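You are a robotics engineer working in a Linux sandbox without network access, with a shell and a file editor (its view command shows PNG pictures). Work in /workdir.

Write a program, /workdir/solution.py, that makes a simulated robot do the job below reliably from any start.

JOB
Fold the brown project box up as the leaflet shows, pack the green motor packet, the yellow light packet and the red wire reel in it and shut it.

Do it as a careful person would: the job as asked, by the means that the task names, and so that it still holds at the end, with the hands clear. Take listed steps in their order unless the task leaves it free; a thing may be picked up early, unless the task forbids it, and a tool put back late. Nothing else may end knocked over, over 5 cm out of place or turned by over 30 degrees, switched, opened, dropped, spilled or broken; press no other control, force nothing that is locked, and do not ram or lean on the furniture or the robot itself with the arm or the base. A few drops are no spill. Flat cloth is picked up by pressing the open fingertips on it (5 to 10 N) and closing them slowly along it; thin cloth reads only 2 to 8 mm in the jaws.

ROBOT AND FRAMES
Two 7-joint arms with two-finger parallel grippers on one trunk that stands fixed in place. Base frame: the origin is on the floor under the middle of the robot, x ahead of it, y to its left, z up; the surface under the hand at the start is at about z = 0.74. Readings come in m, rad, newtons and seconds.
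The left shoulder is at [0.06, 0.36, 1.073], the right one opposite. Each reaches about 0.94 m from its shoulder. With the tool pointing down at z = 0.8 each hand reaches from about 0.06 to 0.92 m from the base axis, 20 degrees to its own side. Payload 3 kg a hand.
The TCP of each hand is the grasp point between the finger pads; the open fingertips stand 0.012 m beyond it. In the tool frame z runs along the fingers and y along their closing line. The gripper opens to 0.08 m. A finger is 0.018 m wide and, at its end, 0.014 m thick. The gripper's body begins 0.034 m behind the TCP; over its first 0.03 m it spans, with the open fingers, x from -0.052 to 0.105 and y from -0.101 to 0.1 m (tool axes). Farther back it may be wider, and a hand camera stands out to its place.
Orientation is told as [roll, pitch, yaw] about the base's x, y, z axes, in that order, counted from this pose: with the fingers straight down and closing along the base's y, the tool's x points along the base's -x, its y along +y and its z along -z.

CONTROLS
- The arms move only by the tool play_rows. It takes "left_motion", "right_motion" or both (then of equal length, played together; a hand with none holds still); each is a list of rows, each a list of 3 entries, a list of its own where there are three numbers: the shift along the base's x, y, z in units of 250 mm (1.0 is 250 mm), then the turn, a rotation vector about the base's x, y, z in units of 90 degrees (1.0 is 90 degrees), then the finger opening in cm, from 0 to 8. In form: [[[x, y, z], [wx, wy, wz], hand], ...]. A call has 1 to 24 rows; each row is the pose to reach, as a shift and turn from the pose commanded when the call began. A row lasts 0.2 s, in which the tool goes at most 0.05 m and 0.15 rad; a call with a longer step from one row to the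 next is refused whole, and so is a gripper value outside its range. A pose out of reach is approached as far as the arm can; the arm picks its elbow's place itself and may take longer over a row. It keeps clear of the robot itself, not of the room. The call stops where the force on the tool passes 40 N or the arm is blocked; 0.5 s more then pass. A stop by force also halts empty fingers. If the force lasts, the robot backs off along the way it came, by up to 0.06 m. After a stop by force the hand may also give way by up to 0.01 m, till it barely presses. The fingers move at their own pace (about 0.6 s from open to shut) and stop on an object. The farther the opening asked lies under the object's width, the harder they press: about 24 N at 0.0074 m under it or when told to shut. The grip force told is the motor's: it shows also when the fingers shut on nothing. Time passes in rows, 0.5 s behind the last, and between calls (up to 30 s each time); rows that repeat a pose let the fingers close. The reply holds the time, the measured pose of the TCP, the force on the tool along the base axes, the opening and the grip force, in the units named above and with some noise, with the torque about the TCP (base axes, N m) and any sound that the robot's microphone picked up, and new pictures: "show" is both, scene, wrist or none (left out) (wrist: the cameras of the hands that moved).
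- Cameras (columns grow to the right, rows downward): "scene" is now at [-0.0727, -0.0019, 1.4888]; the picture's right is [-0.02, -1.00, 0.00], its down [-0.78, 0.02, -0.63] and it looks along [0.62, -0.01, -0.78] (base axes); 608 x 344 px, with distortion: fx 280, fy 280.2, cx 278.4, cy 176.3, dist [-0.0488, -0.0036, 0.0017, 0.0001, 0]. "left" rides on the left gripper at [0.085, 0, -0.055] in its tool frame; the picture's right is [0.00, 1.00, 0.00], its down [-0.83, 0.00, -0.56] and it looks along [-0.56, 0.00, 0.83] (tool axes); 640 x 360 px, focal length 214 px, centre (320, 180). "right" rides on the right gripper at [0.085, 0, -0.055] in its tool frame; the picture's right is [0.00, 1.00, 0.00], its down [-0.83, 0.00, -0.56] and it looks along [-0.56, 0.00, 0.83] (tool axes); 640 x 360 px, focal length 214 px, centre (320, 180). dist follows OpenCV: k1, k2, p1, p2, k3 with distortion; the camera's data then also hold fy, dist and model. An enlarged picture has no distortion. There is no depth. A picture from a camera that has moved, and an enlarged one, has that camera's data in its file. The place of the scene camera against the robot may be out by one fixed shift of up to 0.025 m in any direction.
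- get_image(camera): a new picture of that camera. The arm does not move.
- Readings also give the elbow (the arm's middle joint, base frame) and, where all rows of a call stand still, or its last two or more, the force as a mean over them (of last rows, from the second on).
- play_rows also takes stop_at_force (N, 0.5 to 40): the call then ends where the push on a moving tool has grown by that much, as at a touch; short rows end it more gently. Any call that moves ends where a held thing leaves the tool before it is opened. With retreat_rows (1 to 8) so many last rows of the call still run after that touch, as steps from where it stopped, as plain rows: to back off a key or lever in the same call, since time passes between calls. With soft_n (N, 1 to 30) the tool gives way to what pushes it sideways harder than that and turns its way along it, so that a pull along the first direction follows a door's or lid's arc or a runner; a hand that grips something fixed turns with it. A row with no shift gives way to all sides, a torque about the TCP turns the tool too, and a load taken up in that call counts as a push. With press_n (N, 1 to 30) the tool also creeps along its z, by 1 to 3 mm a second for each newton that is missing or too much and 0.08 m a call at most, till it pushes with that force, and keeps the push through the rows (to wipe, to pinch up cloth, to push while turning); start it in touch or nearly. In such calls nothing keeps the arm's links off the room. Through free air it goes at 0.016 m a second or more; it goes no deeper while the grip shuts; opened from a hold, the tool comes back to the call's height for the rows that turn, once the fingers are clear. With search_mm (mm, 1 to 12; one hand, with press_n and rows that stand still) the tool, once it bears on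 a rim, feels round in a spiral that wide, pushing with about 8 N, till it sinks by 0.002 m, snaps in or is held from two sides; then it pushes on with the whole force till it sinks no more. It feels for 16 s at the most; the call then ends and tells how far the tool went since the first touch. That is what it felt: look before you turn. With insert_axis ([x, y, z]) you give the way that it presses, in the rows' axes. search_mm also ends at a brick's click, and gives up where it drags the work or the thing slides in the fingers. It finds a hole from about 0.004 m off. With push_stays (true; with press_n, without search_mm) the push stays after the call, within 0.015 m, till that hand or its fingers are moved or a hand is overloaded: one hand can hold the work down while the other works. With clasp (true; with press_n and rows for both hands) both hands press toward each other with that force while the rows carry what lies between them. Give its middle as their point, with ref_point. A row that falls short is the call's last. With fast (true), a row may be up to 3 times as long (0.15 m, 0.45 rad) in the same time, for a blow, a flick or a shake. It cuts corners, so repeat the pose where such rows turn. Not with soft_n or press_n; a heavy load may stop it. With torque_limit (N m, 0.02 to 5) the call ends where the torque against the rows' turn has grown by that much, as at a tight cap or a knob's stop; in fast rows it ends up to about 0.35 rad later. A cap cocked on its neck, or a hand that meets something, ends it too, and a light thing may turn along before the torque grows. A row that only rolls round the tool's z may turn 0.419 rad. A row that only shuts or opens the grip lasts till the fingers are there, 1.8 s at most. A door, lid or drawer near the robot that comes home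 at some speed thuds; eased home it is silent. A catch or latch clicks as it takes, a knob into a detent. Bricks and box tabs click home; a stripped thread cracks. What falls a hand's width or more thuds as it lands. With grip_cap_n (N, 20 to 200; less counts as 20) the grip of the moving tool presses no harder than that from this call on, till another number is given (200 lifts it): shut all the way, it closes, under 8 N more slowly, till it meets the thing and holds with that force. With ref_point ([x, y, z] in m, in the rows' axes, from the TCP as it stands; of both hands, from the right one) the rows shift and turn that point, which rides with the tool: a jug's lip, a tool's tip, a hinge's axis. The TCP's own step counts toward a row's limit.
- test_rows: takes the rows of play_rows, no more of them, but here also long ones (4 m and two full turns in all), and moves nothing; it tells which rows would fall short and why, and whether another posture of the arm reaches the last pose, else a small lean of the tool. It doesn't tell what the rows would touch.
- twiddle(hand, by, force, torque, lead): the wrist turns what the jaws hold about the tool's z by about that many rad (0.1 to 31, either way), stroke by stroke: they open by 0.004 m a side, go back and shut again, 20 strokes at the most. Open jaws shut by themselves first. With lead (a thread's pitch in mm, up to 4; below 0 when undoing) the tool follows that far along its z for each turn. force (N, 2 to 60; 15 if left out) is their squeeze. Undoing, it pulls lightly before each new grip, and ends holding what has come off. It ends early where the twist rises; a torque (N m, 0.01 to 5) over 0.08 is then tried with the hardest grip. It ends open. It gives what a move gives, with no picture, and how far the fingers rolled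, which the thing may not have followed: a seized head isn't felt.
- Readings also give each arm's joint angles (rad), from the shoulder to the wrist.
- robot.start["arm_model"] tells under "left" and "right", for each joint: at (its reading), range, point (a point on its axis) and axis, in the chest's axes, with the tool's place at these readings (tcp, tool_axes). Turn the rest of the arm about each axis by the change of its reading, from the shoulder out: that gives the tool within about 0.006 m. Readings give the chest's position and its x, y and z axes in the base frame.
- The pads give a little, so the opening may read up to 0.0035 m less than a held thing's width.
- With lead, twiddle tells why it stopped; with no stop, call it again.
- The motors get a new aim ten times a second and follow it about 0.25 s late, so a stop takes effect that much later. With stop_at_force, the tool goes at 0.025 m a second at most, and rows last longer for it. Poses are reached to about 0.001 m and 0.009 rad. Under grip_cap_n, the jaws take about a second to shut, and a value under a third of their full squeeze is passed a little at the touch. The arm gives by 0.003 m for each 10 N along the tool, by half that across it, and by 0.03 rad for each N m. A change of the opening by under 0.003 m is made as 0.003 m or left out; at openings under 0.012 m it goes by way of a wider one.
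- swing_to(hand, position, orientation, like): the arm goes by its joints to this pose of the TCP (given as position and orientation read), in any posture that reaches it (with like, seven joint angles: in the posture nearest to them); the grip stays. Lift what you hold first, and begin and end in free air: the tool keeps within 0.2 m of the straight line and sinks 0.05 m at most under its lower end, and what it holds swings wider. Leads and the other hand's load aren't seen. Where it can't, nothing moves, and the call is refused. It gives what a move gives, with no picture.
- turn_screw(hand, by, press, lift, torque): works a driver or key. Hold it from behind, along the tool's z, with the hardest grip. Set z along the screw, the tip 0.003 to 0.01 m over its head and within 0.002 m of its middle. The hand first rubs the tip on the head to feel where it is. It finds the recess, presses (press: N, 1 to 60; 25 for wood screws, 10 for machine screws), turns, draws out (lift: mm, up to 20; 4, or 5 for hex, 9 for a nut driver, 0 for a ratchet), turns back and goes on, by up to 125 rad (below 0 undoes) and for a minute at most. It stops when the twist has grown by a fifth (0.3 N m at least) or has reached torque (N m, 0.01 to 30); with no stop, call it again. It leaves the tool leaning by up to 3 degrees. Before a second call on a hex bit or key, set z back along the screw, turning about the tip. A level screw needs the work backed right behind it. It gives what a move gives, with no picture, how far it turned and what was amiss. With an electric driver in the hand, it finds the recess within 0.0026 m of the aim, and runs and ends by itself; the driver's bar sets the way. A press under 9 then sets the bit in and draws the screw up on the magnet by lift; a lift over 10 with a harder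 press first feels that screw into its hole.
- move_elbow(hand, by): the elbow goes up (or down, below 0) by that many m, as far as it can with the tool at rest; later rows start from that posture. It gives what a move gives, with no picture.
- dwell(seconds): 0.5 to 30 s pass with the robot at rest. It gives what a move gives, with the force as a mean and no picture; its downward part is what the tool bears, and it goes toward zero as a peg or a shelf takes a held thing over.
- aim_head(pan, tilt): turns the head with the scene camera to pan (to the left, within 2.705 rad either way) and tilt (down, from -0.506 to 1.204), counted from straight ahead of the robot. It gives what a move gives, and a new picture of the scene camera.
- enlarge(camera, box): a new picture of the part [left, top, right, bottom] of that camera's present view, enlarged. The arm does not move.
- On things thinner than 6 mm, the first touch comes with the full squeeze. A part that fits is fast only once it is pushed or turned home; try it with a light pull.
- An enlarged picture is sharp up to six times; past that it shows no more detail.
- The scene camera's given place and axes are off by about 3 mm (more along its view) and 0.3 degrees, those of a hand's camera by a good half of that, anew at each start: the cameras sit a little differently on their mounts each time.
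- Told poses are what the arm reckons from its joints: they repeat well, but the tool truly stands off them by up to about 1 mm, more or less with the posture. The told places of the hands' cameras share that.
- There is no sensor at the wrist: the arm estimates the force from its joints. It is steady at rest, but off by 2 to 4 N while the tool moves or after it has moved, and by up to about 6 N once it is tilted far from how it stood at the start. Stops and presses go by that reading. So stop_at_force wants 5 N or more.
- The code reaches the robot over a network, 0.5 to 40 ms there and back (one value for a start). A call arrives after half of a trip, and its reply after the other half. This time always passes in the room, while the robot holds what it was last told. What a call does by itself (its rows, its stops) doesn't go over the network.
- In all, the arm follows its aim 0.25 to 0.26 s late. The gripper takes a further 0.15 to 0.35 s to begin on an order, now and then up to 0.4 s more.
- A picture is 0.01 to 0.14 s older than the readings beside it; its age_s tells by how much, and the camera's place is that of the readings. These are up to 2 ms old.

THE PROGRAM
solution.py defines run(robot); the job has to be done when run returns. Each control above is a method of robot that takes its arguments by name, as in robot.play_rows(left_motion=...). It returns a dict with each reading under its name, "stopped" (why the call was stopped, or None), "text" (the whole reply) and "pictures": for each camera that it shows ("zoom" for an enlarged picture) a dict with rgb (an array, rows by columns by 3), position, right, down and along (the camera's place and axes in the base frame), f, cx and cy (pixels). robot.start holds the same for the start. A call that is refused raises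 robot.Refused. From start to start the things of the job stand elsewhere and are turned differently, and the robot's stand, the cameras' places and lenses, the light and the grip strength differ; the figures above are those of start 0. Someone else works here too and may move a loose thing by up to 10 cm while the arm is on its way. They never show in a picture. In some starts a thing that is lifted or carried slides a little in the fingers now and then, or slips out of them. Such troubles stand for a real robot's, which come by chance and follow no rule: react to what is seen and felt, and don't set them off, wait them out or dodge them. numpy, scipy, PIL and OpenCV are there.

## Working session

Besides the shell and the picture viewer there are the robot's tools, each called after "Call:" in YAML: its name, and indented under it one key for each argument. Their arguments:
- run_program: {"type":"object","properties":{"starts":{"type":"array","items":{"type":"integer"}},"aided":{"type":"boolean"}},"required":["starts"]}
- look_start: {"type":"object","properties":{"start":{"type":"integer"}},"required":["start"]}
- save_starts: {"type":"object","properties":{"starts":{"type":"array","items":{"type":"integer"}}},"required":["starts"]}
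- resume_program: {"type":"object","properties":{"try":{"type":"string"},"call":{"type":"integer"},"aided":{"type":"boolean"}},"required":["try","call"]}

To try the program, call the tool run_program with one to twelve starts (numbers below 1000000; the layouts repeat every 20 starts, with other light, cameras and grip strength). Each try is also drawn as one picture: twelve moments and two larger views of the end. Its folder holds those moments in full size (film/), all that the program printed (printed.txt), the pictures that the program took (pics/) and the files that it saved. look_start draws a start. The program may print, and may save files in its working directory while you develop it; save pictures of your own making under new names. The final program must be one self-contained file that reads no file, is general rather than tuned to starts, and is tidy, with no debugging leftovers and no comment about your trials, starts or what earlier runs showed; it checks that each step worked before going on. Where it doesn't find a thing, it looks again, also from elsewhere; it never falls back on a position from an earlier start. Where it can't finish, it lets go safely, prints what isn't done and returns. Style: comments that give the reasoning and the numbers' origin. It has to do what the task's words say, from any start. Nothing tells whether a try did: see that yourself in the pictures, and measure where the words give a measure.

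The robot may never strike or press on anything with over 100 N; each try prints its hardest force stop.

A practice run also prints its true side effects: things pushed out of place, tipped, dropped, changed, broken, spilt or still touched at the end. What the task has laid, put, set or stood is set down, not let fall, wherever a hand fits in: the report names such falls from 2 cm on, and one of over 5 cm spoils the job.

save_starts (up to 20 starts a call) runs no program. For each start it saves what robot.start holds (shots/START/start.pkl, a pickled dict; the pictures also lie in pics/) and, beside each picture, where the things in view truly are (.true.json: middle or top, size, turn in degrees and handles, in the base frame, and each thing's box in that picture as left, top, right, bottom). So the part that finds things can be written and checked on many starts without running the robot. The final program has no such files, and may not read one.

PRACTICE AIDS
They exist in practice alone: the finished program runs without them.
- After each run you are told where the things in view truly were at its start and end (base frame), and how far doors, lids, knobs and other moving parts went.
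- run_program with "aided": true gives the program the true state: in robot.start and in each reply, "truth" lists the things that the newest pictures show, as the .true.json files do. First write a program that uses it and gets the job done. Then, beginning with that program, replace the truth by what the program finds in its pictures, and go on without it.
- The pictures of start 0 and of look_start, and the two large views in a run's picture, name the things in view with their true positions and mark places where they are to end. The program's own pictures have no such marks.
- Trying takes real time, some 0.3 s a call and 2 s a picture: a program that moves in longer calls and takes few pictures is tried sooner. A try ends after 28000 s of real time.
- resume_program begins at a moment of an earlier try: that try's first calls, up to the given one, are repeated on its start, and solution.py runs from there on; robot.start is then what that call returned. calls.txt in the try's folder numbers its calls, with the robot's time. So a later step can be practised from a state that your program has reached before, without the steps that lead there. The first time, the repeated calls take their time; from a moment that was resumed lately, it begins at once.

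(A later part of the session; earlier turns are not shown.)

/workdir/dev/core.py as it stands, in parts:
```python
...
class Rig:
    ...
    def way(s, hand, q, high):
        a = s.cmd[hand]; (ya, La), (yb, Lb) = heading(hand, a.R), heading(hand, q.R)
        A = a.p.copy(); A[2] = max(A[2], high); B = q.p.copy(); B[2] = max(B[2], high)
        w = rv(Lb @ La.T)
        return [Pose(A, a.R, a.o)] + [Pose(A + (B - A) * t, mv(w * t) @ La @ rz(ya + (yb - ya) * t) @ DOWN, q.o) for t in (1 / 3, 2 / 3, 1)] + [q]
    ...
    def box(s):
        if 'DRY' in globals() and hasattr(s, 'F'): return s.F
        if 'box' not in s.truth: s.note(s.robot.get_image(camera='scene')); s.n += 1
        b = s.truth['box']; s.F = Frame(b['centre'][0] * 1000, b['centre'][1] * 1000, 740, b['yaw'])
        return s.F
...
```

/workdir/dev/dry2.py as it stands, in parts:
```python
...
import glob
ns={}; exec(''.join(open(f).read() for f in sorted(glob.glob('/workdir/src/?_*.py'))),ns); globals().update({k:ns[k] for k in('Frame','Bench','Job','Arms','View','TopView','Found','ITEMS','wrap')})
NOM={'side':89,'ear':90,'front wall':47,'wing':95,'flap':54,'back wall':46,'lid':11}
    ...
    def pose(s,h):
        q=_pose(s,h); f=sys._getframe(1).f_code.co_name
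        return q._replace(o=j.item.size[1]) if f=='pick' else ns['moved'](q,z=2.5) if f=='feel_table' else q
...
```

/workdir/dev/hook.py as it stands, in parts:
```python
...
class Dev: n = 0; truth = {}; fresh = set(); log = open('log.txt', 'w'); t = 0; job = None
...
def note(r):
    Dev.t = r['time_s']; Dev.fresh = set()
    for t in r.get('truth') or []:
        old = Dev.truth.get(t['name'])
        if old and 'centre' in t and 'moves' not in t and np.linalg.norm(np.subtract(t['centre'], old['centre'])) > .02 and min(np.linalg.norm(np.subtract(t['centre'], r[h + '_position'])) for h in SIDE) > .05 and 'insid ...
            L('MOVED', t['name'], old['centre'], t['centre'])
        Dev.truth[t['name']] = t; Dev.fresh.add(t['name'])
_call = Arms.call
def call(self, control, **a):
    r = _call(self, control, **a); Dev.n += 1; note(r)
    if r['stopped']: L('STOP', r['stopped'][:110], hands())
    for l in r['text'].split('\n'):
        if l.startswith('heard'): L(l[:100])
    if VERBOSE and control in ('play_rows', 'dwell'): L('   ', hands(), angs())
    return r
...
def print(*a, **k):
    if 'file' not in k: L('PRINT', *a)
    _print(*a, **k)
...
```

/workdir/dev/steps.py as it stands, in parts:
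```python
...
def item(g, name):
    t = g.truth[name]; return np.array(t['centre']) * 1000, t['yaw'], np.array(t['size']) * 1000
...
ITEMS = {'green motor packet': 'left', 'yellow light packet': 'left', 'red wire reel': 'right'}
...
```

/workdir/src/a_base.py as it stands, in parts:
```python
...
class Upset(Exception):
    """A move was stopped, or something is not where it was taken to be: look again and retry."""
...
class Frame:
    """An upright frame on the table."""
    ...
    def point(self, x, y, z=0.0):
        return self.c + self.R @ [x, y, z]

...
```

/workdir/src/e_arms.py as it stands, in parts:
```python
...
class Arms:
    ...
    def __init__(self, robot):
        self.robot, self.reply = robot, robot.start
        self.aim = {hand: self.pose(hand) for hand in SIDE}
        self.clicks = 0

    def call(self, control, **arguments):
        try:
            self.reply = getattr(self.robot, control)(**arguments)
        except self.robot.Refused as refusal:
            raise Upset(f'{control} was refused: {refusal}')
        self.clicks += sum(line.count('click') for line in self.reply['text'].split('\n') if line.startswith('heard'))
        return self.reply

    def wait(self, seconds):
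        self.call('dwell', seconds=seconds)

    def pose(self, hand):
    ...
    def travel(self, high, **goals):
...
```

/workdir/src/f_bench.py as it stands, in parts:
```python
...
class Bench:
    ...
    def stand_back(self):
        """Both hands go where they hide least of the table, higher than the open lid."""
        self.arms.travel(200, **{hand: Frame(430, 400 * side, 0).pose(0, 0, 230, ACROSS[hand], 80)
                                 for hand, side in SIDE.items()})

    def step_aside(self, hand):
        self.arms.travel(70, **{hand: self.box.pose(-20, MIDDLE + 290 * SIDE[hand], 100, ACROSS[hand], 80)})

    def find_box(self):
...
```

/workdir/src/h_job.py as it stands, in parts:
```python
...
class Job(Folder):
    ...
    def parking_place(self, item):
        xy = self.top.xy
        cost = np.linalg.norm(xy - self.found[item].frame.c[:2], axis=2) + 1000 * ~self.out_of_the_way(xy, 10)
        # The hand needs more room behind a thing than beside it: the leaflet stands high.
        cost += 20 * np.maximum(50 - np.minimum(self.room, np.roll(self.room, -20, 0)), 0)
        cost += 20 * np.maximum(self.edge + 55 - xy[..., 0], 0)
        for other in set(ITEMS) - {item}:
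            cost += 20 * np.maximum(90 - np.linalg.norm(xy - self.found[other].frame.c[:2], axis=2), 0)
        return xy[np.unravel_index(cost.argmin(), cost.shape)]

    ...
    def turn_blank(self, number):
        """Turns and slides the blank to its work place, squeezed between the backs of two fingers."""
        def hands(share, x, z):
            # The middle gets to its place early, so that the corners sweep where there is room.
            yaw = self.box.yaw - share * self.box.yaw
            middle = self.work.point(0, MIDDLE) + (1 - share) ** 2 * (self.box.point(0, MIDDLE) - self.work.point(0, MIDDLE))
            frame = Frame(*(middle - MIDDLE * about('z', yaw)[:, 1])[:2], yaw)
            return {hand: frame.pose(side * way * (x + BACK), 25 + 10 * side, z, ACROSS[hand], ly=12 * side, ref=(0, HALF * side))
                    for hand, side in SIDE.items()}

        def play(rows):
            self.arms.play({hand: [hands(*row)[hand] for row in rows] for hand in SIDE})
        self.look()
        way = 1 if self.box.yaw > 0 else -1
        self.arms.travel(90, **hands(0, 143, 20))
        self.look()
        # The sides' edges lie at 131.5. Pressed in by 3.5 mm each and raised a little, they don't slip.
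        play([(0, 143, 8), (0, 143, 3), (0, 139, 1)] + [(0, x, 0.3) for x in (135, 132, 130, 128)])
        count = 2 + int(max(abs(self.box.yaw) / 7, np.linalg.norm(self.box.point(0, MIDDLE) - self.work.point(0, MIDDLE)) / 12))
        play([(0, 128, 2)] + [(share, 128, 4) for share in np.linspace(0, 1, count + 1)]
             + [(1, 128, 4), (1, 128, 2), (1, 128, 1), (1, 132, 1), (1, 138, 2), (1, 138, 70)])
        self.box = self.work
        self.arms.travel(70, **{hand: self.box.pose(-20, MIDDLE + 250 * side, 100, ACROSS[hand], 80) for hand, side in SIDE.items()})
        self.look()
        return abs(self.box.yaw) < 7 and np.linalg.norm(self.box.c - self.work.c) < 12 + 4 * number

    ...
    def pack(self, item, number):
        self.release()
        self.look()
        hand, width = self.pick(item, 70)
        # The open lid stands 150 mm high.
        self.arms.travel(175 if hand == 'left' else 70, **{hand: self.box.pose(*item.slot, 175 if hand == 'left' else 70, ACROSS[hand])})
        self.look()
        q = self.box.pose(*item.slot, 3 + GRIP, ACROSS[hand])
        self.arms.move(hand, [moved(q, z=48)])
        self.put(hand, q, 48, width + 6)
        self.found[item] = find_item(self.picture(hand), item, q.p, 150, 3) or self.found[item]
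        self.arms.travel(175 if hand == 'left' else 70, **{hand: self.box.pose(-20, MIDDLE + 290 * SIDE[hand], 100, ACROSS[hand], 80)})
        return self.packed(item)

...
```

View /workdir/pics/m.png

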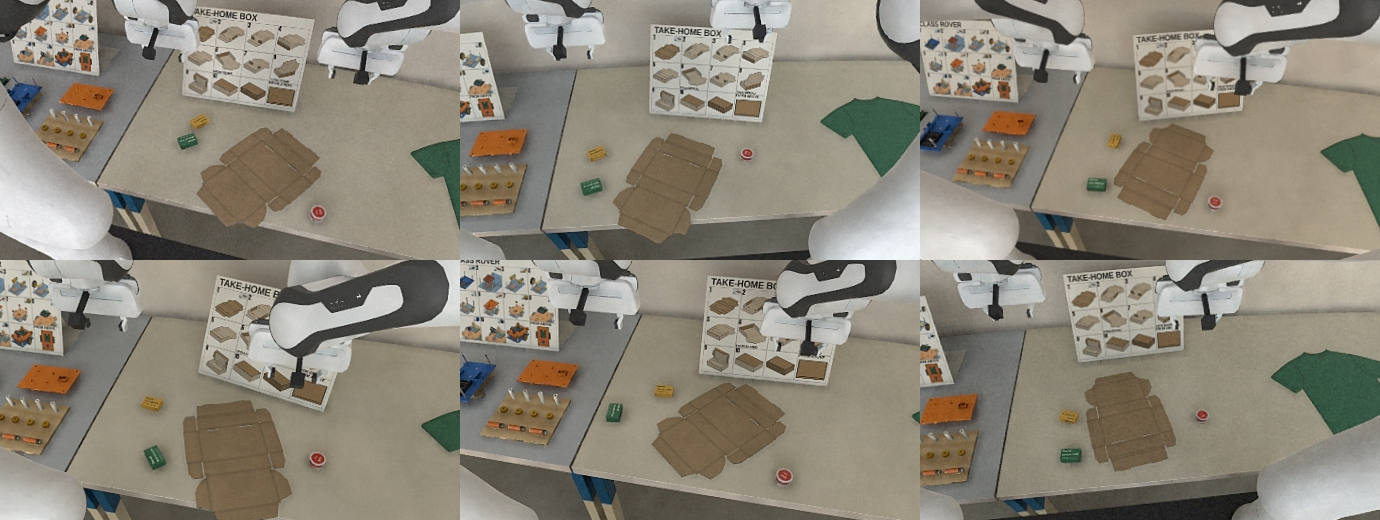

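```bash
cd /workdir; python3 - <<'E'
def sub(f,a,b,n=1):
    p='/workdir/src/'+f; s=open(p).read(); assert s.count(a)>=1,(f,a); open(p,'w').write(s.replace(a,b))
sub('f_bench.py',"Frame(430, 400 * side, 0)","Frame(450, 400 * side, 0)")
sub('f_bench.py','''    def step_aside(self, hand):
        self.arms.travel(70, **{hand: self.box.pose(-20, MIDDLE + 290 * SIDE[hand], 100, ACROSS[hand], 80)})
''','''    def step_aside(self, *hands, high=70):
        """These hands go to their own sides of the box, out of the camera's and each other's way."""
        x, y, _ = self.box.point(0, MIDDLE)
        self.arms.travel(high, **{hand: Frame(max(x - 20, 430), y, 0).pose(0, 290 * SIDE[hand], 100, ACROSS[hand], 80)
                                  for hand in hands})
''')
sub('h_job.py',"        self.arms.travel(70, **{hand: self.box.pose(-20, MIDDLE + 250 * side, 100, ACROSS[hand], 80) for hand, side in SIDE.items()})\n","        self.step_aside(*SIDE)\n")
sub('h_job.py',"        self.arms.travel(175 if hand == 'left' else 70, **{hand: self.box.pose(-20, MIDDLE + 290 * SIDE[hand], 100, ACROSS[hand], 80)})\n","        self.step_aside(hand, high=high)\n")
sub('h_job.py',"        self.arms.travel(175 if hand == 'left' else 70, **{hand: self.box.pose(*item.slot, 175 if hand == 'left' else 70, ACROSS[hand])})\n","        high = 185 if hand == 'left' else 70\n        self.arms.travel(high, **{hand: self.box.pose(*item.slot, high, ACROSS[hand])})\n")
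sub('h_job.py',"""        for other in set(ITEMS) - {item}:""","""        # Pointing down, a hand reaches from 370 to 750 mm from its shoulder with ease.
        cost += 20 * np.maximum(abs(np.linalg.norm(xy - [60, 360 * SIDE[item.hand]], axis=2) - 560) - 190, 0)
        for other in set(ITEMS) - {item}:""")
E
python3 dev/dry2.py $(seq -s, 0 19) short | grep -v '^$' | sed 's/\.0\b//g; s/\. / /g; s/\[![0-9]* lim -\(0.[5-8].\|1.00\) [a-z]*[1235]\] //g' | cut -c1-260; dev/build
```

```text
START 0 mid [583  13.] work [512 -32.] edge 360 park [([636, 280], 47), ([416, 268], 100), ([584, -260], 18)] time 76 calls 39
START 1 mid [579  40.] work [512 -32.] edge 360 park [([709, 279], 0), ([504, 316], 51), ([423, -247], 0)] time 46 calls 19
START 2 mid [510 -65.] work [460 -36.] edge 264 [!6 lim 0.06 left4] [!7 lim 0.08 left4] [!10 lim 0.10 left4] [!11 lim 0.10 left4] park [([556, 264], 244), ([640, 212], 115), ([569, -362], 0)] time 63 calls 30
START 3 mid [580 -43.] work [480 -80.] edge 312 park [([608, 228], 19), ([696, 204], 254), ([432, -304], 22)] time 74 calls 39
START 4 mid [670  51.] work [560 -32.] edge 408 park [([736, 318], 0), ([544, 316], 25), ([608, -256], 141)] time 65 calls 30
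START 5 mid [435  21.] work [448 -40.] edge 264 park [([496, 308], 35), ([590, 260], 0), ([420, -268], 135)] time 58 calls 29
START 6 mid [452 -38.] work [464 -32.] edge 264 park [([428, 316], 179), ([600, 248], 78), ([568, -288], 84)] time 76 calls 39
START 7 mid [463   3.] work [480 -32.] edge 264 [!16 lim 0.07 right4] [!17 lim 0.08 right4] [!20 lim 0.10 right4] [!21 lim 0.10 right4] park [([549, 368], 0), ([576, 268], 79), ([420, -268], 100)] [!27 lim 0.05 right7] time 61 calls 30
START 8 mid [561 -54.] work [480 -32.] edge 260 park [([576, 268], 276), ([484, 316], 25), ([444, -300], 77)] time 79 calls 39
START 9 mid [590  24.] work [508 -32.] edge 356 park [([579, 338], 0), ([720, 264], 57), ([416, -244], 91)] time 59 calls 29
START 10 mid [413 -24.] work [428 -32.] edge 268 park [([568, 296], 183), ([612, 216], 76), ([496, -288], 0)] time 56 calls 29
START 11 mid [466  40.] work [472 -32.] edge 260 park [([377, 315], 0), ([496, 316], 53), ([416, -256], 70)] [!27 lim 0.01 left7] [!28 lim 0.08 left7] time 64 calls 30
START 12 mid [495 115.] work [472 -32.] edge 264 [!6 lim 0.07 left4] [!7 lim 0.08 left4] [!10 lim 0.09 left4] [!11 lim 0.09 left4] park [([432, 380], 73), ([604, 364], 61), ([460, -260], 158)] time 78 calls 39
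START 13 mid [659 -90.] work [512 -32.] edge 360 park [([608, 268], 105), ([720, 188], 47), ([432, -248], 34)] time 78 calls 40
START 14 mid [625 -88.] work [508 -32.] edge 356 park [([652, 244], 158), ([724, 184], 89), ([556, -352], 28)] time 74 calls 39
START 15 mid [499  -6.] work [432 -24.] edge 268 park [([432, 324], 125), ([608, 244], 61), ([420, -268], 117)] time 75 calls 40
START 16 mid [471 -45.] work [476 -32.] edge 216 park [([572, 268], 275), ([652, 220], 188), ([432, -316], 22)] time 74 calls 39
START 17 mid [538  65.] work [476 -24.] edge 308 park [([432, 348], 100), ([524, 340], 74), ([556, -240], 76)] time 75 calls 39
START 18 mid [ 532 -165.] work [480 -80.] edge 312 park [([640, 184], 76), ([576, 248], 235), ([604, -428], 78)] time 79 calls 39
START 19 mid [437  69.] work [416  40.] edge 264 park [([432, 388], 123), ([567, 345], 0), ([452, -204], 56)] [!26 lim -1.00 left7] [!27 lim -1.00 left7] [!28 lim -1.00 left7] time 64 calls 30
1342 lines
```

Call:
run_program:
  starts: [0,19]
  aided: true

```text
start 0: the program crashed; ended at 4 s after 2 calls; force stops 0; side effects: none; picture: runs/060_start0/film.png
truly, at the start (base frame, m): brown project box middle [0.541, 0.001, 0.741], turned -74.0 degrees; green motor packet middle [0.624, 0.235, 0.75], turned -130.0 degrees; brown project box inside top [0.542, 0.002, 0.743], turned -74.0 degrees; yellow light packet middle [0.434, 0.17, 0.749], turned 28.0 degrees; red wire reel middle [0.583, -0.242, 0.75], turned 102.0 degrees; brown project box right back ear middle [0.646, -0.083, 0.741], turned to 0.0 degrees (shut 90.0, open 0.0); brown project box right side middle [0.571, -0.105, 0.741], turned to 0.0 degrees (shut 90.0, open 0.0); deck spacer middle [0.586, 0.52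, 0.766], turned 90.0 degrees; brass thumb nut middle [0.526, 0.52, 0.754], turned 90.0 degrees; brown project box right lid wing middle [0.716, -0.052, 0.741], turned to 0.0 degrees (shut 90.0, open 0.0); brown project box left back ear middle [0.585, 0.129, 0.741], turned to 0.0 degrees (shut 90.0, open 0.0); brown project box right front ear middle [0.494, -0.127, 0.741], turned to -0.0 degrees (shut 90.0, open 0.0); rover battery middle [0.466, 0.527, 0.755], turned -90.0 degrees; brown project box left lid wing middle [0.661, 0.14, 0.741], turned to 0.0 degrees (shut 90.0, open 0.0); brown project box left side middle [0.51, 0.108, 0.741], turned to 0.0 degrees (shut 90.0, open 0.0); deck spacer middle [0.586, 0.57, 0.766], turned 90.0 degrees
truly, at the end (base frame, m): brown project box middle [0.541, 0.001, 0.741], turned -74.0 degrees; green motor packet middle [0.624, 0.235, 0.75], turned -130.0 degrees; brown project box inside top [0.542, 0.002, 0.743], turned -74.0 degrees; yellow light packet middle [0.434, 0.17, 0.749], turned 28.0 degrees; red wire reel middle [0.583, -0.242, 0.75], turned 102.0 degrees; rover battery middle [0.466, 0.527, 0.755], turned -90.0 degrees; brass thumb nut middle [0.526, 0.52, 0.754], turned 90.0 degrees; deck spacer middle [0.586, 0.52, 0.766], turned 90.0 degrees; brass thumb nut middle [0.526, 0.57, 0.754], turned 90.0 degrees; rover battery middle [0.466, 0.595, 0.755], turned -90.0 degrees; deck spacer middle [0.586, 0.57, 0.766], turned 90.0 degrees; rover parts board middle [0.521, 0.595, 0.752], turned -90.0 degrees; brown project box right front ear middle [0.494, -0.127, 0.741], turned to -0.0 degrees (shut 90.0, open 0.0); brown project box left side middle [0.51, 0.108, 0.741], turned to 0.0 degrees (shut 90.0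, open 0.0); brown project box left back ear middle [0.585, 0.129, 0.741], turned to 0.0 degrees (shut 90.0, open 0.0); brown project box left front ear middle [0.433, 0.085, 0.741], turned to -0.0 degrees (shut 90.0, open 0.0)
truly, parts that move: brown project box right back ear turns from 90 (shut) to 0 (open) degrees: 0 at the start, 0 to 0 on the way, 0 at the end; brown project box right side turns from 90 (shut) to 0 (open) degrees: 0 at the start, 0 to 0 on the way, 0 at the end; brown project box right lid wing turns from 90 (shut) to 0 (open) degrees: 0 at the start, 0 to 0 on the way, 0 at the end; brown project box left back ear turns from 90 (shut) to 0 (open) degrees: 0 at the start, 0 to 0 on the way, 0 at the end; brown project box right front ear turns from 90 (shut) to 0 (open) degrees: -0 at the start, -0 to -0 on the way, -0 at the end; brown project box left lid wing turns from 90 (shut) to 0 (open) degrees: 0 at the start, 0 to 0 on the way, 0 at the end; brown project box left side turns from 90 (shut) to 0 (open) degrees: 0 at the start, 0 to 0 on the way, 0 at the end; brown project box left front ear turns from 90 (shut) to 0 (open) degrees: -0 at the start, -0 to -0 on the way, -0 at the end
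Traceback (most recent call last):
  File "solution.py", line 1338, in run
    try: _run(robot)
         ~~~~^^^^^^^
  File "solution.py", line 1229, in run
    job.attempt(*steps[0])
    ~~~~~~~~~~~^^^^^^^^^^^
  File "solution.py", line 1333, in attempt
    L('==', what); _attempt(self, what, *a, **k)
                   ~~~~~~~~^^^^^^^^^^^^^^^^^^^^^
  File "solution.py", line 747, in attempt
    if step(number):
       ~~~~^^^^^^^^
  File "solution.py", line 1071, in survey
    self.find_box()
    ~~~~~~~~~~~~~^^
  File "solution.py", line 632, in find_box
    self.scene = self.picture('scene')
                 ~~~~~~~~~~~~^^^^^^^^^
  File "solution.py", line 608, in picture
    return View(self.arms.call('get_image', camera=camera)['pictures'][camera], self.fix[camera])
                ~~~~~~~~~~~~~~^^^^^^^^^^^^^^^^^^^^^^^^^^^^
  File "solution.py", line 1266, in call
    r = _call(self, control, **a); Dev.n += 1; note(r)
                                               ~~~~^^^
  File "solution.py", line 1258, in note
    Dev.t = r['time_s']; Dev.fresh = set()
            ~^^^^^^^^^^
KeyError: 'time_s'

start 19: the program crashed; ended at 4 s after 2 calls; force stops 0; side effects: none; picture: runs/060_start19/film.png
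truly, at the start (base frame, m): brown project box middle [0.478, 0.084, 0.741], turned 110.0 degrees; green motor packet middle [0.38, 0.276, 0.75], turned 41.0 degrees; brown project box inside top [0.476, 0.083, 0.743], turned 110.0 degrees; yellow light packet middle [0.567, 0.345, 0.749], turned -97.0 degrees; red wire reel middle [0.452, -0.148, 0.75], turned 160.0 degrees; brown project box left side middle [0.515, -0.02, 0.741], turned to 0.0 degrees (shut 90.0, open 0.0); brown project box left back ear middle [0.442, -0.046, 0.741], turned to 0.0 degrees (shut 90.0, open 0.0); brown project box left front ear middle [0.59, 0.007, 0.741], turned to -0.0 degrees (shut 90.0, open 0.0); brown project box left lid wing middle [0.366, -0.062, 0.741], turned to 0.0 degrees (shut 90.0, open 0.0); brown project box back wall middle [0.404, 0.058, 0.741], turned to -0.0 degrees (shut 90.0, open 0.0); brown project box front wall middle [0.551, 0.11, 0.741], turned to -0.0 degrees (shut 90.0, open 0.0); brown project box lid middle [0.335, 0.033, 0.741], turned to -0.0 degrees (shut 90.0, open 0.0); brown project box wall top middle [0.575, 0.119, 0.741], turned to -0.0 degrees (shut 90.0, open 0.0); brown project box inner wall middle [0.598, 0.127, 0.741], turned to -0.0 degrees (shut 90.0, open 0.0); brown project box lid flap middle [0.27, 0.01, 0.741], turned to 0.0 degrees (shut 90.0, open 0.0); box leaflet middle [0.781, 0.015, 0.873], turned -104.0 degrees
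truly, at the end (base frame, m): brown project box middle [0.478, 0.084, 0.741], turned 110.0 degrees; green motor packet middle [0.38, 0.276, 0.75], turned 41.0 degrees; brown project box inside top [0.476, 0.083, 0.743], turned 110.0 degrees; yellow light packet middle [0.567, 0.345, 0.749], turned -97.0 degrees; red wire reel middle [0.452, -0.148, 0.75], turned 160.0 degrees; brown project box right front ear middle [0.516, 0.215, 0.741], turned to -0.0 degrees (shut 90.0, open 0.0); deck spacer middle [0.486, 0.62, 0.766], turned 90.0 degrees; brass thumb nut middle [0.426, 0.62, 0.754], turned 90.0 degrees; brown project box right side middle [0.44, 0.188, 0.741], turned to 0.0 degrees (shut 90.0, open 0.0); rover battery middle [0.366, 0.627, 0.755], turned -90.0 degrees; deck spacer middle [0.486, 0.67, 0.766], turned 90.0 degrees; brown project box right back ear middle [0.367, 0.162, 0.741], turned to 0.0 degrees (shut 90.0, open 0.0); brass thumb nut middle [0.426, 0.67, 0.754], turned 90.0 degrees; rover parts board middle [0.421, 0.695, 0.752], turned -90.0 degrees; rover battery middle [0.366, 0.695, 0.755], turned -90.0 degrees; brown project box front wall middle [0.551, 0.11, 0.741], turned to -0.0 degrees (shut 90.0, open 0.0)
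truly, parts that move: brown project box left side turns from 90 (shut) to 0 (open) degrees: 0 at the start, 0 to 0 on the way, 0 at the end; brown project box left back ear turns from 90 (shut) to 0 (open) degrees: 0 at the start, 0 to 0 on the way, 0 at the end; brown project box left front ear turns from 90 (shut) to 0 (open) degrees: -0 at the start, -0 to -0 on the way, -0 at the end; brown project box left lid wing turns from 90 (shut) to 0 (open) degrees: 0 at the start, 0 to 0 on the way, 0 at the end; brown project box back wall turns from 90 (shut) to 0 (open) degrees: -0 at the start, -0 to -0 on the way, -0 at the end; brown project box front wall turns from 90 (shut) to 0 (open) degrees: -0 at the start, -0 to -0 on the way, -0 at the end; brown project box lid turns from 90 (shut) to 0 (open) degrees: -0 at the start, -0 to -0 on the way, -0 at the end; brown project box wall top turns from 90 (shut) to 0 (open) degrees: -0 at the start, -0 to -0 on the way, -0 at the end
Traceback (most recent call last):
  File "solution.py", line 1338, in run
    try: _run(robot)
         ~~~~^^^^^^^
  File "solution.py", line 1229, in run
    job.attempt(*steps[0])
    ~~~~~~~~~~~^^^^^^^^^^^
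  File "solution.py", line 1333, in attempt
    L('==', what); _attempt(self, what, *a, **k)
                   ~~~~~~~~^^^^^^^^^^^^^^^^^^^^^
  File "solution.py", line 747, in attempt
    if step(number):
       ~~~~^^^^^^^^
  File "solution.py", line 1071, in survey
    self.find_box()
    ~~~~~~~~~~~~~^^
  File "solution.py", line 632, in find_box
    self.scene = self.picture('scene')
                 ~~~~~~~~~~~~^^^^^^^^^
  File "solution.py", line 608, in picture
    return View(self.arms.call('get_image', camera=camera)['pictures'][camera], self.fix[camera])
                ~~~~~~~~~~~~~~^^^^^^^^^^^^^^^^^^^^^^^^^^^^
  File "solution.py", line 1266, in call
    r = _call(self, control, **a); Dev.n += 1; note(r)
                                               ~~~~^^^
  File "solution.py", line 1258, in note
    Dev.t = r['time_s']; Dev.fresh = set()
            ~^^^^^^^^^^
KeyError: 'time_s'
```

```bash
cd /workdir; cat > dev/ed.py <<'E'
def sub(f,a,b):
    p='/workdir/'+(f if '/' in f else 'src/'+[x for x in __import__('os').listdir('/workdir/src') if x.startswith(f+'_')][0]); s=open(p).read()
    assert s.count(a)>=1,(f,a); open(p,'w').write(s.replace(a,b))
    if s.count(a)>1: print('note: %d matches'%s.count(a),a[:50])
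def cut(f,a,b,new):
    p='/workdir/'+(f if '/' in f else 'src/'+[x for x in __import__('os').listdir('/workdir/src') if x.startswith(f+'_')][0]); s=open(p).read()
    i=s.index(a); j=s.index(b,i) if b else len(s); open(p,'w').write(s[:i]+new+s[j:])
E
python3 - <<'E'
exec(open('/workdir/dev/ed.py').read())
cut('e','    def call(self','    def wait(','''    def call(self, control, **arguments):
        try:
            reply = getattr(self.robot, control)(**arguments)
        except self.robot.Refused as refusal:
            raise Upset(f'{control} was refused: {refusal}')
        self.readings.update(reply)
        self.clicks += sum(line.count('click') for line in reply['text'].split('\\n') if line.startswith('heard'))
        return reply

''')
sub('e','self.robot, self.reply = robot, robot.start','self.robot, self.readings = robot, dict(robot.start)')
sub('e','self.reply[','self.readings[')
sub('dev/hook.py','.reply','.readings')
sub('dev/hook.py',"Dev.t = r['time_s'];","Dev.t = r.get('time_s', Dev.t);")
sub('dev/hook.py',"r[h + '_position']","Dev.job.arms.readings[h + '_position']")
sub('dev/hook.py',"if r['stopped']:","if r.get('stopped'):")
E
dev/build
```

```text
note: 3 matches self.reply[
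note: 2 matches .reply
1343 lines
```

Call:
run_program:
  starts: [0,19]
  aided: true

```text
start 0: the program ran to its end; ended at 653 s after 326 calls; force stops 0; side effects: none; picture: runs/061_start0/film.png
truly, at the start (base frame, m): brown project box middle [0.541, 0.001, 0.741], turned -74.0 degrees; green motor packet middle [0.624, 0.235, 0.75], turned -130.0 degrees; brown project box inside top [0.542, 0.002, 0.743], turned -74.0 degrees; yellow light packet middle [0.434, 0.17, 0.749], turned 28.0 degrees; red wire reel middle [0.583, -0.242, 0.75], turned 102.0 degrees; brown project box right back ear middle [0.646, -0.083, 0.741], turned to 0.0 degrees (shut 90.0, open 0.0); brown project box right side middle [0.571, -0.105, 0.741], turned to 0.0 degrees (shut 90.0, open 0.0); deck spacer middle [0.586, 0.52, 0.766], turned 90.0 degrees; brass thumb nut middle [0.526, 0.52, 0.754], turned 90.0 degrees; brown project box right lid wing middle [0.716, -0.052, 0.741], turned to 0.0 degrees (shut 90.0, open 0.0); brown project box left back ear middle [0.585, 0.129, 0.741], turned to 0.0 degrees (shut 90.0, open 0.0); brown project box right front ear middle [0.494, -0.127, 0.741], turned to -0.0 degrees (shut 90.0, open 0.0); rover battery middle [0.466, 0.527, 0.755], turned -90.0 degrees; brown project box left lid wing middle [0.661, 0.14, 0.741], turned to 0.0 degrees (shut 90.0, open 0.0); brown project box left side middle [0.51, 0.108, 0.741], turned to 0.0 degrees (shut 90.0, open 0.0); deck spacer middle [0.586, 0.57, 0.766], turned 90.0 degrees
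truly, at the end (base frame, m): brown project box middle [0.533, -0.032, 0.741], turned 4.0 degrees; green motor packet middle [0.573, -0.042, 0.753], turned -86.0 degrees; brown project box inside top [0.533, -0.03, 0.743], turned 4.0 degrees; yellow light packet middle [0.497, -0.047, 0.752], turned -86.0 degrees; red wire reel middle [0.532, 0.002, 0.753], turned 60.0 degrees; rover battery middle [0.466, 0.527, 0.755], turned -90.0 degrees; brass thumb nut middle [0.526, 0.52, 0.754], turned 90.0 degrees; deck spacer middle [0.586, 0.52, 0.766], turned 90.0 degrees; brass thumb nut middle [0.526, 0.57, 0.754], turned 90.0 degrees; rover battery middle [0.466, 0.595, 0.755], turned -90.0 degrees; rover parts board middle [0.521, 0.595, 0.752], turned -90.0 degrees; brown project box left front ear middle [0.475, -0.089, 0.763], turned to 89.6 degrees (shut 90.0, open 0.0); brown project box wall top middle [0.537, -0.085, 0.785], turned to 88.5 degrees (shut 90.0, open 0.0); brown project box front wall middle [0.537, -0.089, 0.763], turned to 89.3 degrees (shut 90.0, open 0.0); brown project box inner wall middle [0.537, -0.082, 0.764], turned to 91.0 degrees (shut 90.0, open 0.0); rover deck middle [0.706, 0.606, 0.763], turned 0.0 degrees
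truly, parts that move: brown project box right back ear turns from 90 (shut) to 0 (open) degrees: 0 at the start, -28.1 to 156.4 on the way, 89.4 at the end; brown project box right side turns from 90 (shut) to 0 (open) degrees: 0 at the start, 0 to 148.3 on the way, 90.9 at the end; brown project box right lid wing turns from 90 (shut) to 0 (open) degrees: 0 at the start, 0 to 159.4 on the way, 93.8 at the end; brown project box left back ear turns from 90 (shut) to 0 (open) degrees: 0 at the start, -32.6 to 155.2 on the way, 89.4 at the end; brown project box right front ear turns from 90 (shut) to 0 (open) degrees: -0 at the start, -27.8 to 155.3 on the way, 89.6 at the end; brown project box left lid wing turns from 90 (shut) to 0 (open) degrees: 0 at the start, 0 to 156.1 on the way, 91.8 at the end; brown project box left side turns from 90 (shut) to 0 (open) degrees: 0 at the start, -0.1 to 149.4 on the way, 90.8 at the end; brown project box left front ear turns from 90 (shut) to 0 (open) degrees: -0 at the start, -32 to 159.6 on the way, 89.6 at the end
Not yet able to fold the near side.
Not yet able to fold the near side.
While trying to pack the red wire reel: the fingers missed the red wire reel.

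start 19: the program ran to its end; ended at 82 s after 75 calls; force stops 0; side effects: none; picture: runs/061_start19/film.png
truly, at the start (base frame, m): brown project box middle [0.478, 0.084, 0.741], turned 110.0 degrees; green motor packet middle [0.38, 0.276, 0.75], turned 41.0 degrees; brown project box inside top [0.476, 0.083, 0.743], turned 110.0 degrees; yellow light packet middle [0.567, 0.345, 0.749], turned -97.0 degrees; red wire reel middle [0.452, -0.148, 0.75], turned 160.0 degrees; brown project box left side middle [0.515, -0.02, 0.741], turned to 0.0 degrees (shut 90.0, open 0.0); brown project box left back ear middle [0.442, -0.046, 0.741], turned to 0.0 degrees (shut 90.0, open 0.0); brown project box left front ear middle [0.59, 0.007, 0.741], turned to -0.0 degrees (shut 90.0, open 0.0); brown project box left lid wing middle [0.366, -0.062, 0.741], turned to 0.0 degrees (shut 90.0, open 0.0); brown project box back wall middle [0.404, 0.058, 0.741], turned to -0.0 degrees (shut 90.0, open 0.0); brown project box front wall middle [0.551, 0.11, 0.741], turned to -0.0 degrees (shut 90.0, open 0.0); brown project box lid middle [0.335, 0.033, 0.741], turned to -0.0 degrees (shut 90.0, open 0.0); brown project box wall top middle [0.575, 0.119, 0.741], turned to -0.0 degrees (shut 90.0, open 0.0); brown project box inner wall middle [0.598, 0.127, 0.741], turned to -0.0 degrees (shut 90.0, open 0.0); brown project box lid flap middle [0.27, 0.01, 0.741], turned to 0.0 degrees (shut 90.0, open 0.0); box leaflet middle [0.781, 0.015, 0.873], turned -104.0 degrees
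truly, at the end (base frame, m): brown project box middle [0.478, 0.084, 0.741], turned 110.0 degrees; green motor packet middle [0.427, 0.406, 0.75], turned -45.0 degrees; brown project box inside top [0.476, 0.083, 0.743], turned 110.0 degrees; yellow light packet middle [0.567, 0.345, 0.749], turned -97.0 degrees; red wire reel middle [0.451, -0.204, 0.75], turned 115.0 degrees; deck spacer middle [0.486, 0.62, 0.766], turned 90.0 degrees; brown project box right front ear middle [0.516, 0.215, 0.741], turned to -0.0 degrees (shut 90.0, open 0.0); brass thumb nut middle [0.426, 0.62, 0.754], turned 90.0 degrees; brown project box right side middle [0.44, 0.188, 0.741], turned to 0.0 degrees (shut 90.0, open 0.0); rover battery middle [0.366, 0.627, 0.755], turned -90.0 degrees; deck spacer middle [0.486, 0.67, 0.766], turned 90.0 degrees; brown project box right back ear middle [0.367, 0.162, 0.741], turned to 0.0 degrees (shut 90.0, open 0.0); brass thumb nut middle [0.426, 0.67, 0.754], turned 90.0 degrees; rover parts board middle [0.421, 0.695, 0.752], turned -90.0 degrees; rover battery middle [0.366, 0.695, 0.755], turned -90.0 degrees; brown project box front wall middle [0.551, 0.11, 0.741], turned to -0.0 degrees (shut 90.0, open 0.0)
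truly, parts that move: brown project box left side turns from 90 (shut) to 0 (open) degrees: 0 at the start, 0 to 0 on the way, 0 at the end; brown project box left back ear turns from 90 (shut) to 0 (open) degrees: 0 at the start, 0 to 0 on the way, 0 at the end; brown project box left front ear turns from 90 (shut) to 0 (open) degrees: -0 at the start, -0 to -0 on the way, -0 at the end; brown project box left lid wing turns from 90 (shut) to 0 (open) degrees: 0 at the start, 0 to 0 on the way, 0 at the end; brown project box back wall turns from 90 (shut) to 0 (open) degrees: -0 at the start, -0 to -0 on the way, -0 at the end; brown project box front wall turns from 90 (shut) to 0 (open) degrees: -0 at the start, -0 to -0 on the way, -0 at the end; brown project box lid turns from 90 (shut) to 0 (open) degrees: -0 at the start, -0 to -0 on the way, -0 at the end; brown project box wall top turns from 90 (shut) to 0 (open) degrees: -0 at the start, -0 to -0 on the way, -0 at the end
While trying to turn the blank: the box is not where it was.
While trying to turn the blank: the box is not where it was.
While trying to turn the blank: the box is not where it was.
While trying to turn the blank: the box is not where it was.
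Not done: turn the blank; fold the far side; fold the near side; fold the near front ear; fold the far front ear; raise the front wall; lock the front wall; fold the near back ear; fold the far back ear; fold the near wing; fold the far wing; fold the flap; raise the lid; pack the green motor packet; pack the yellow light packet; pack the red wire reel; shut the box.
```

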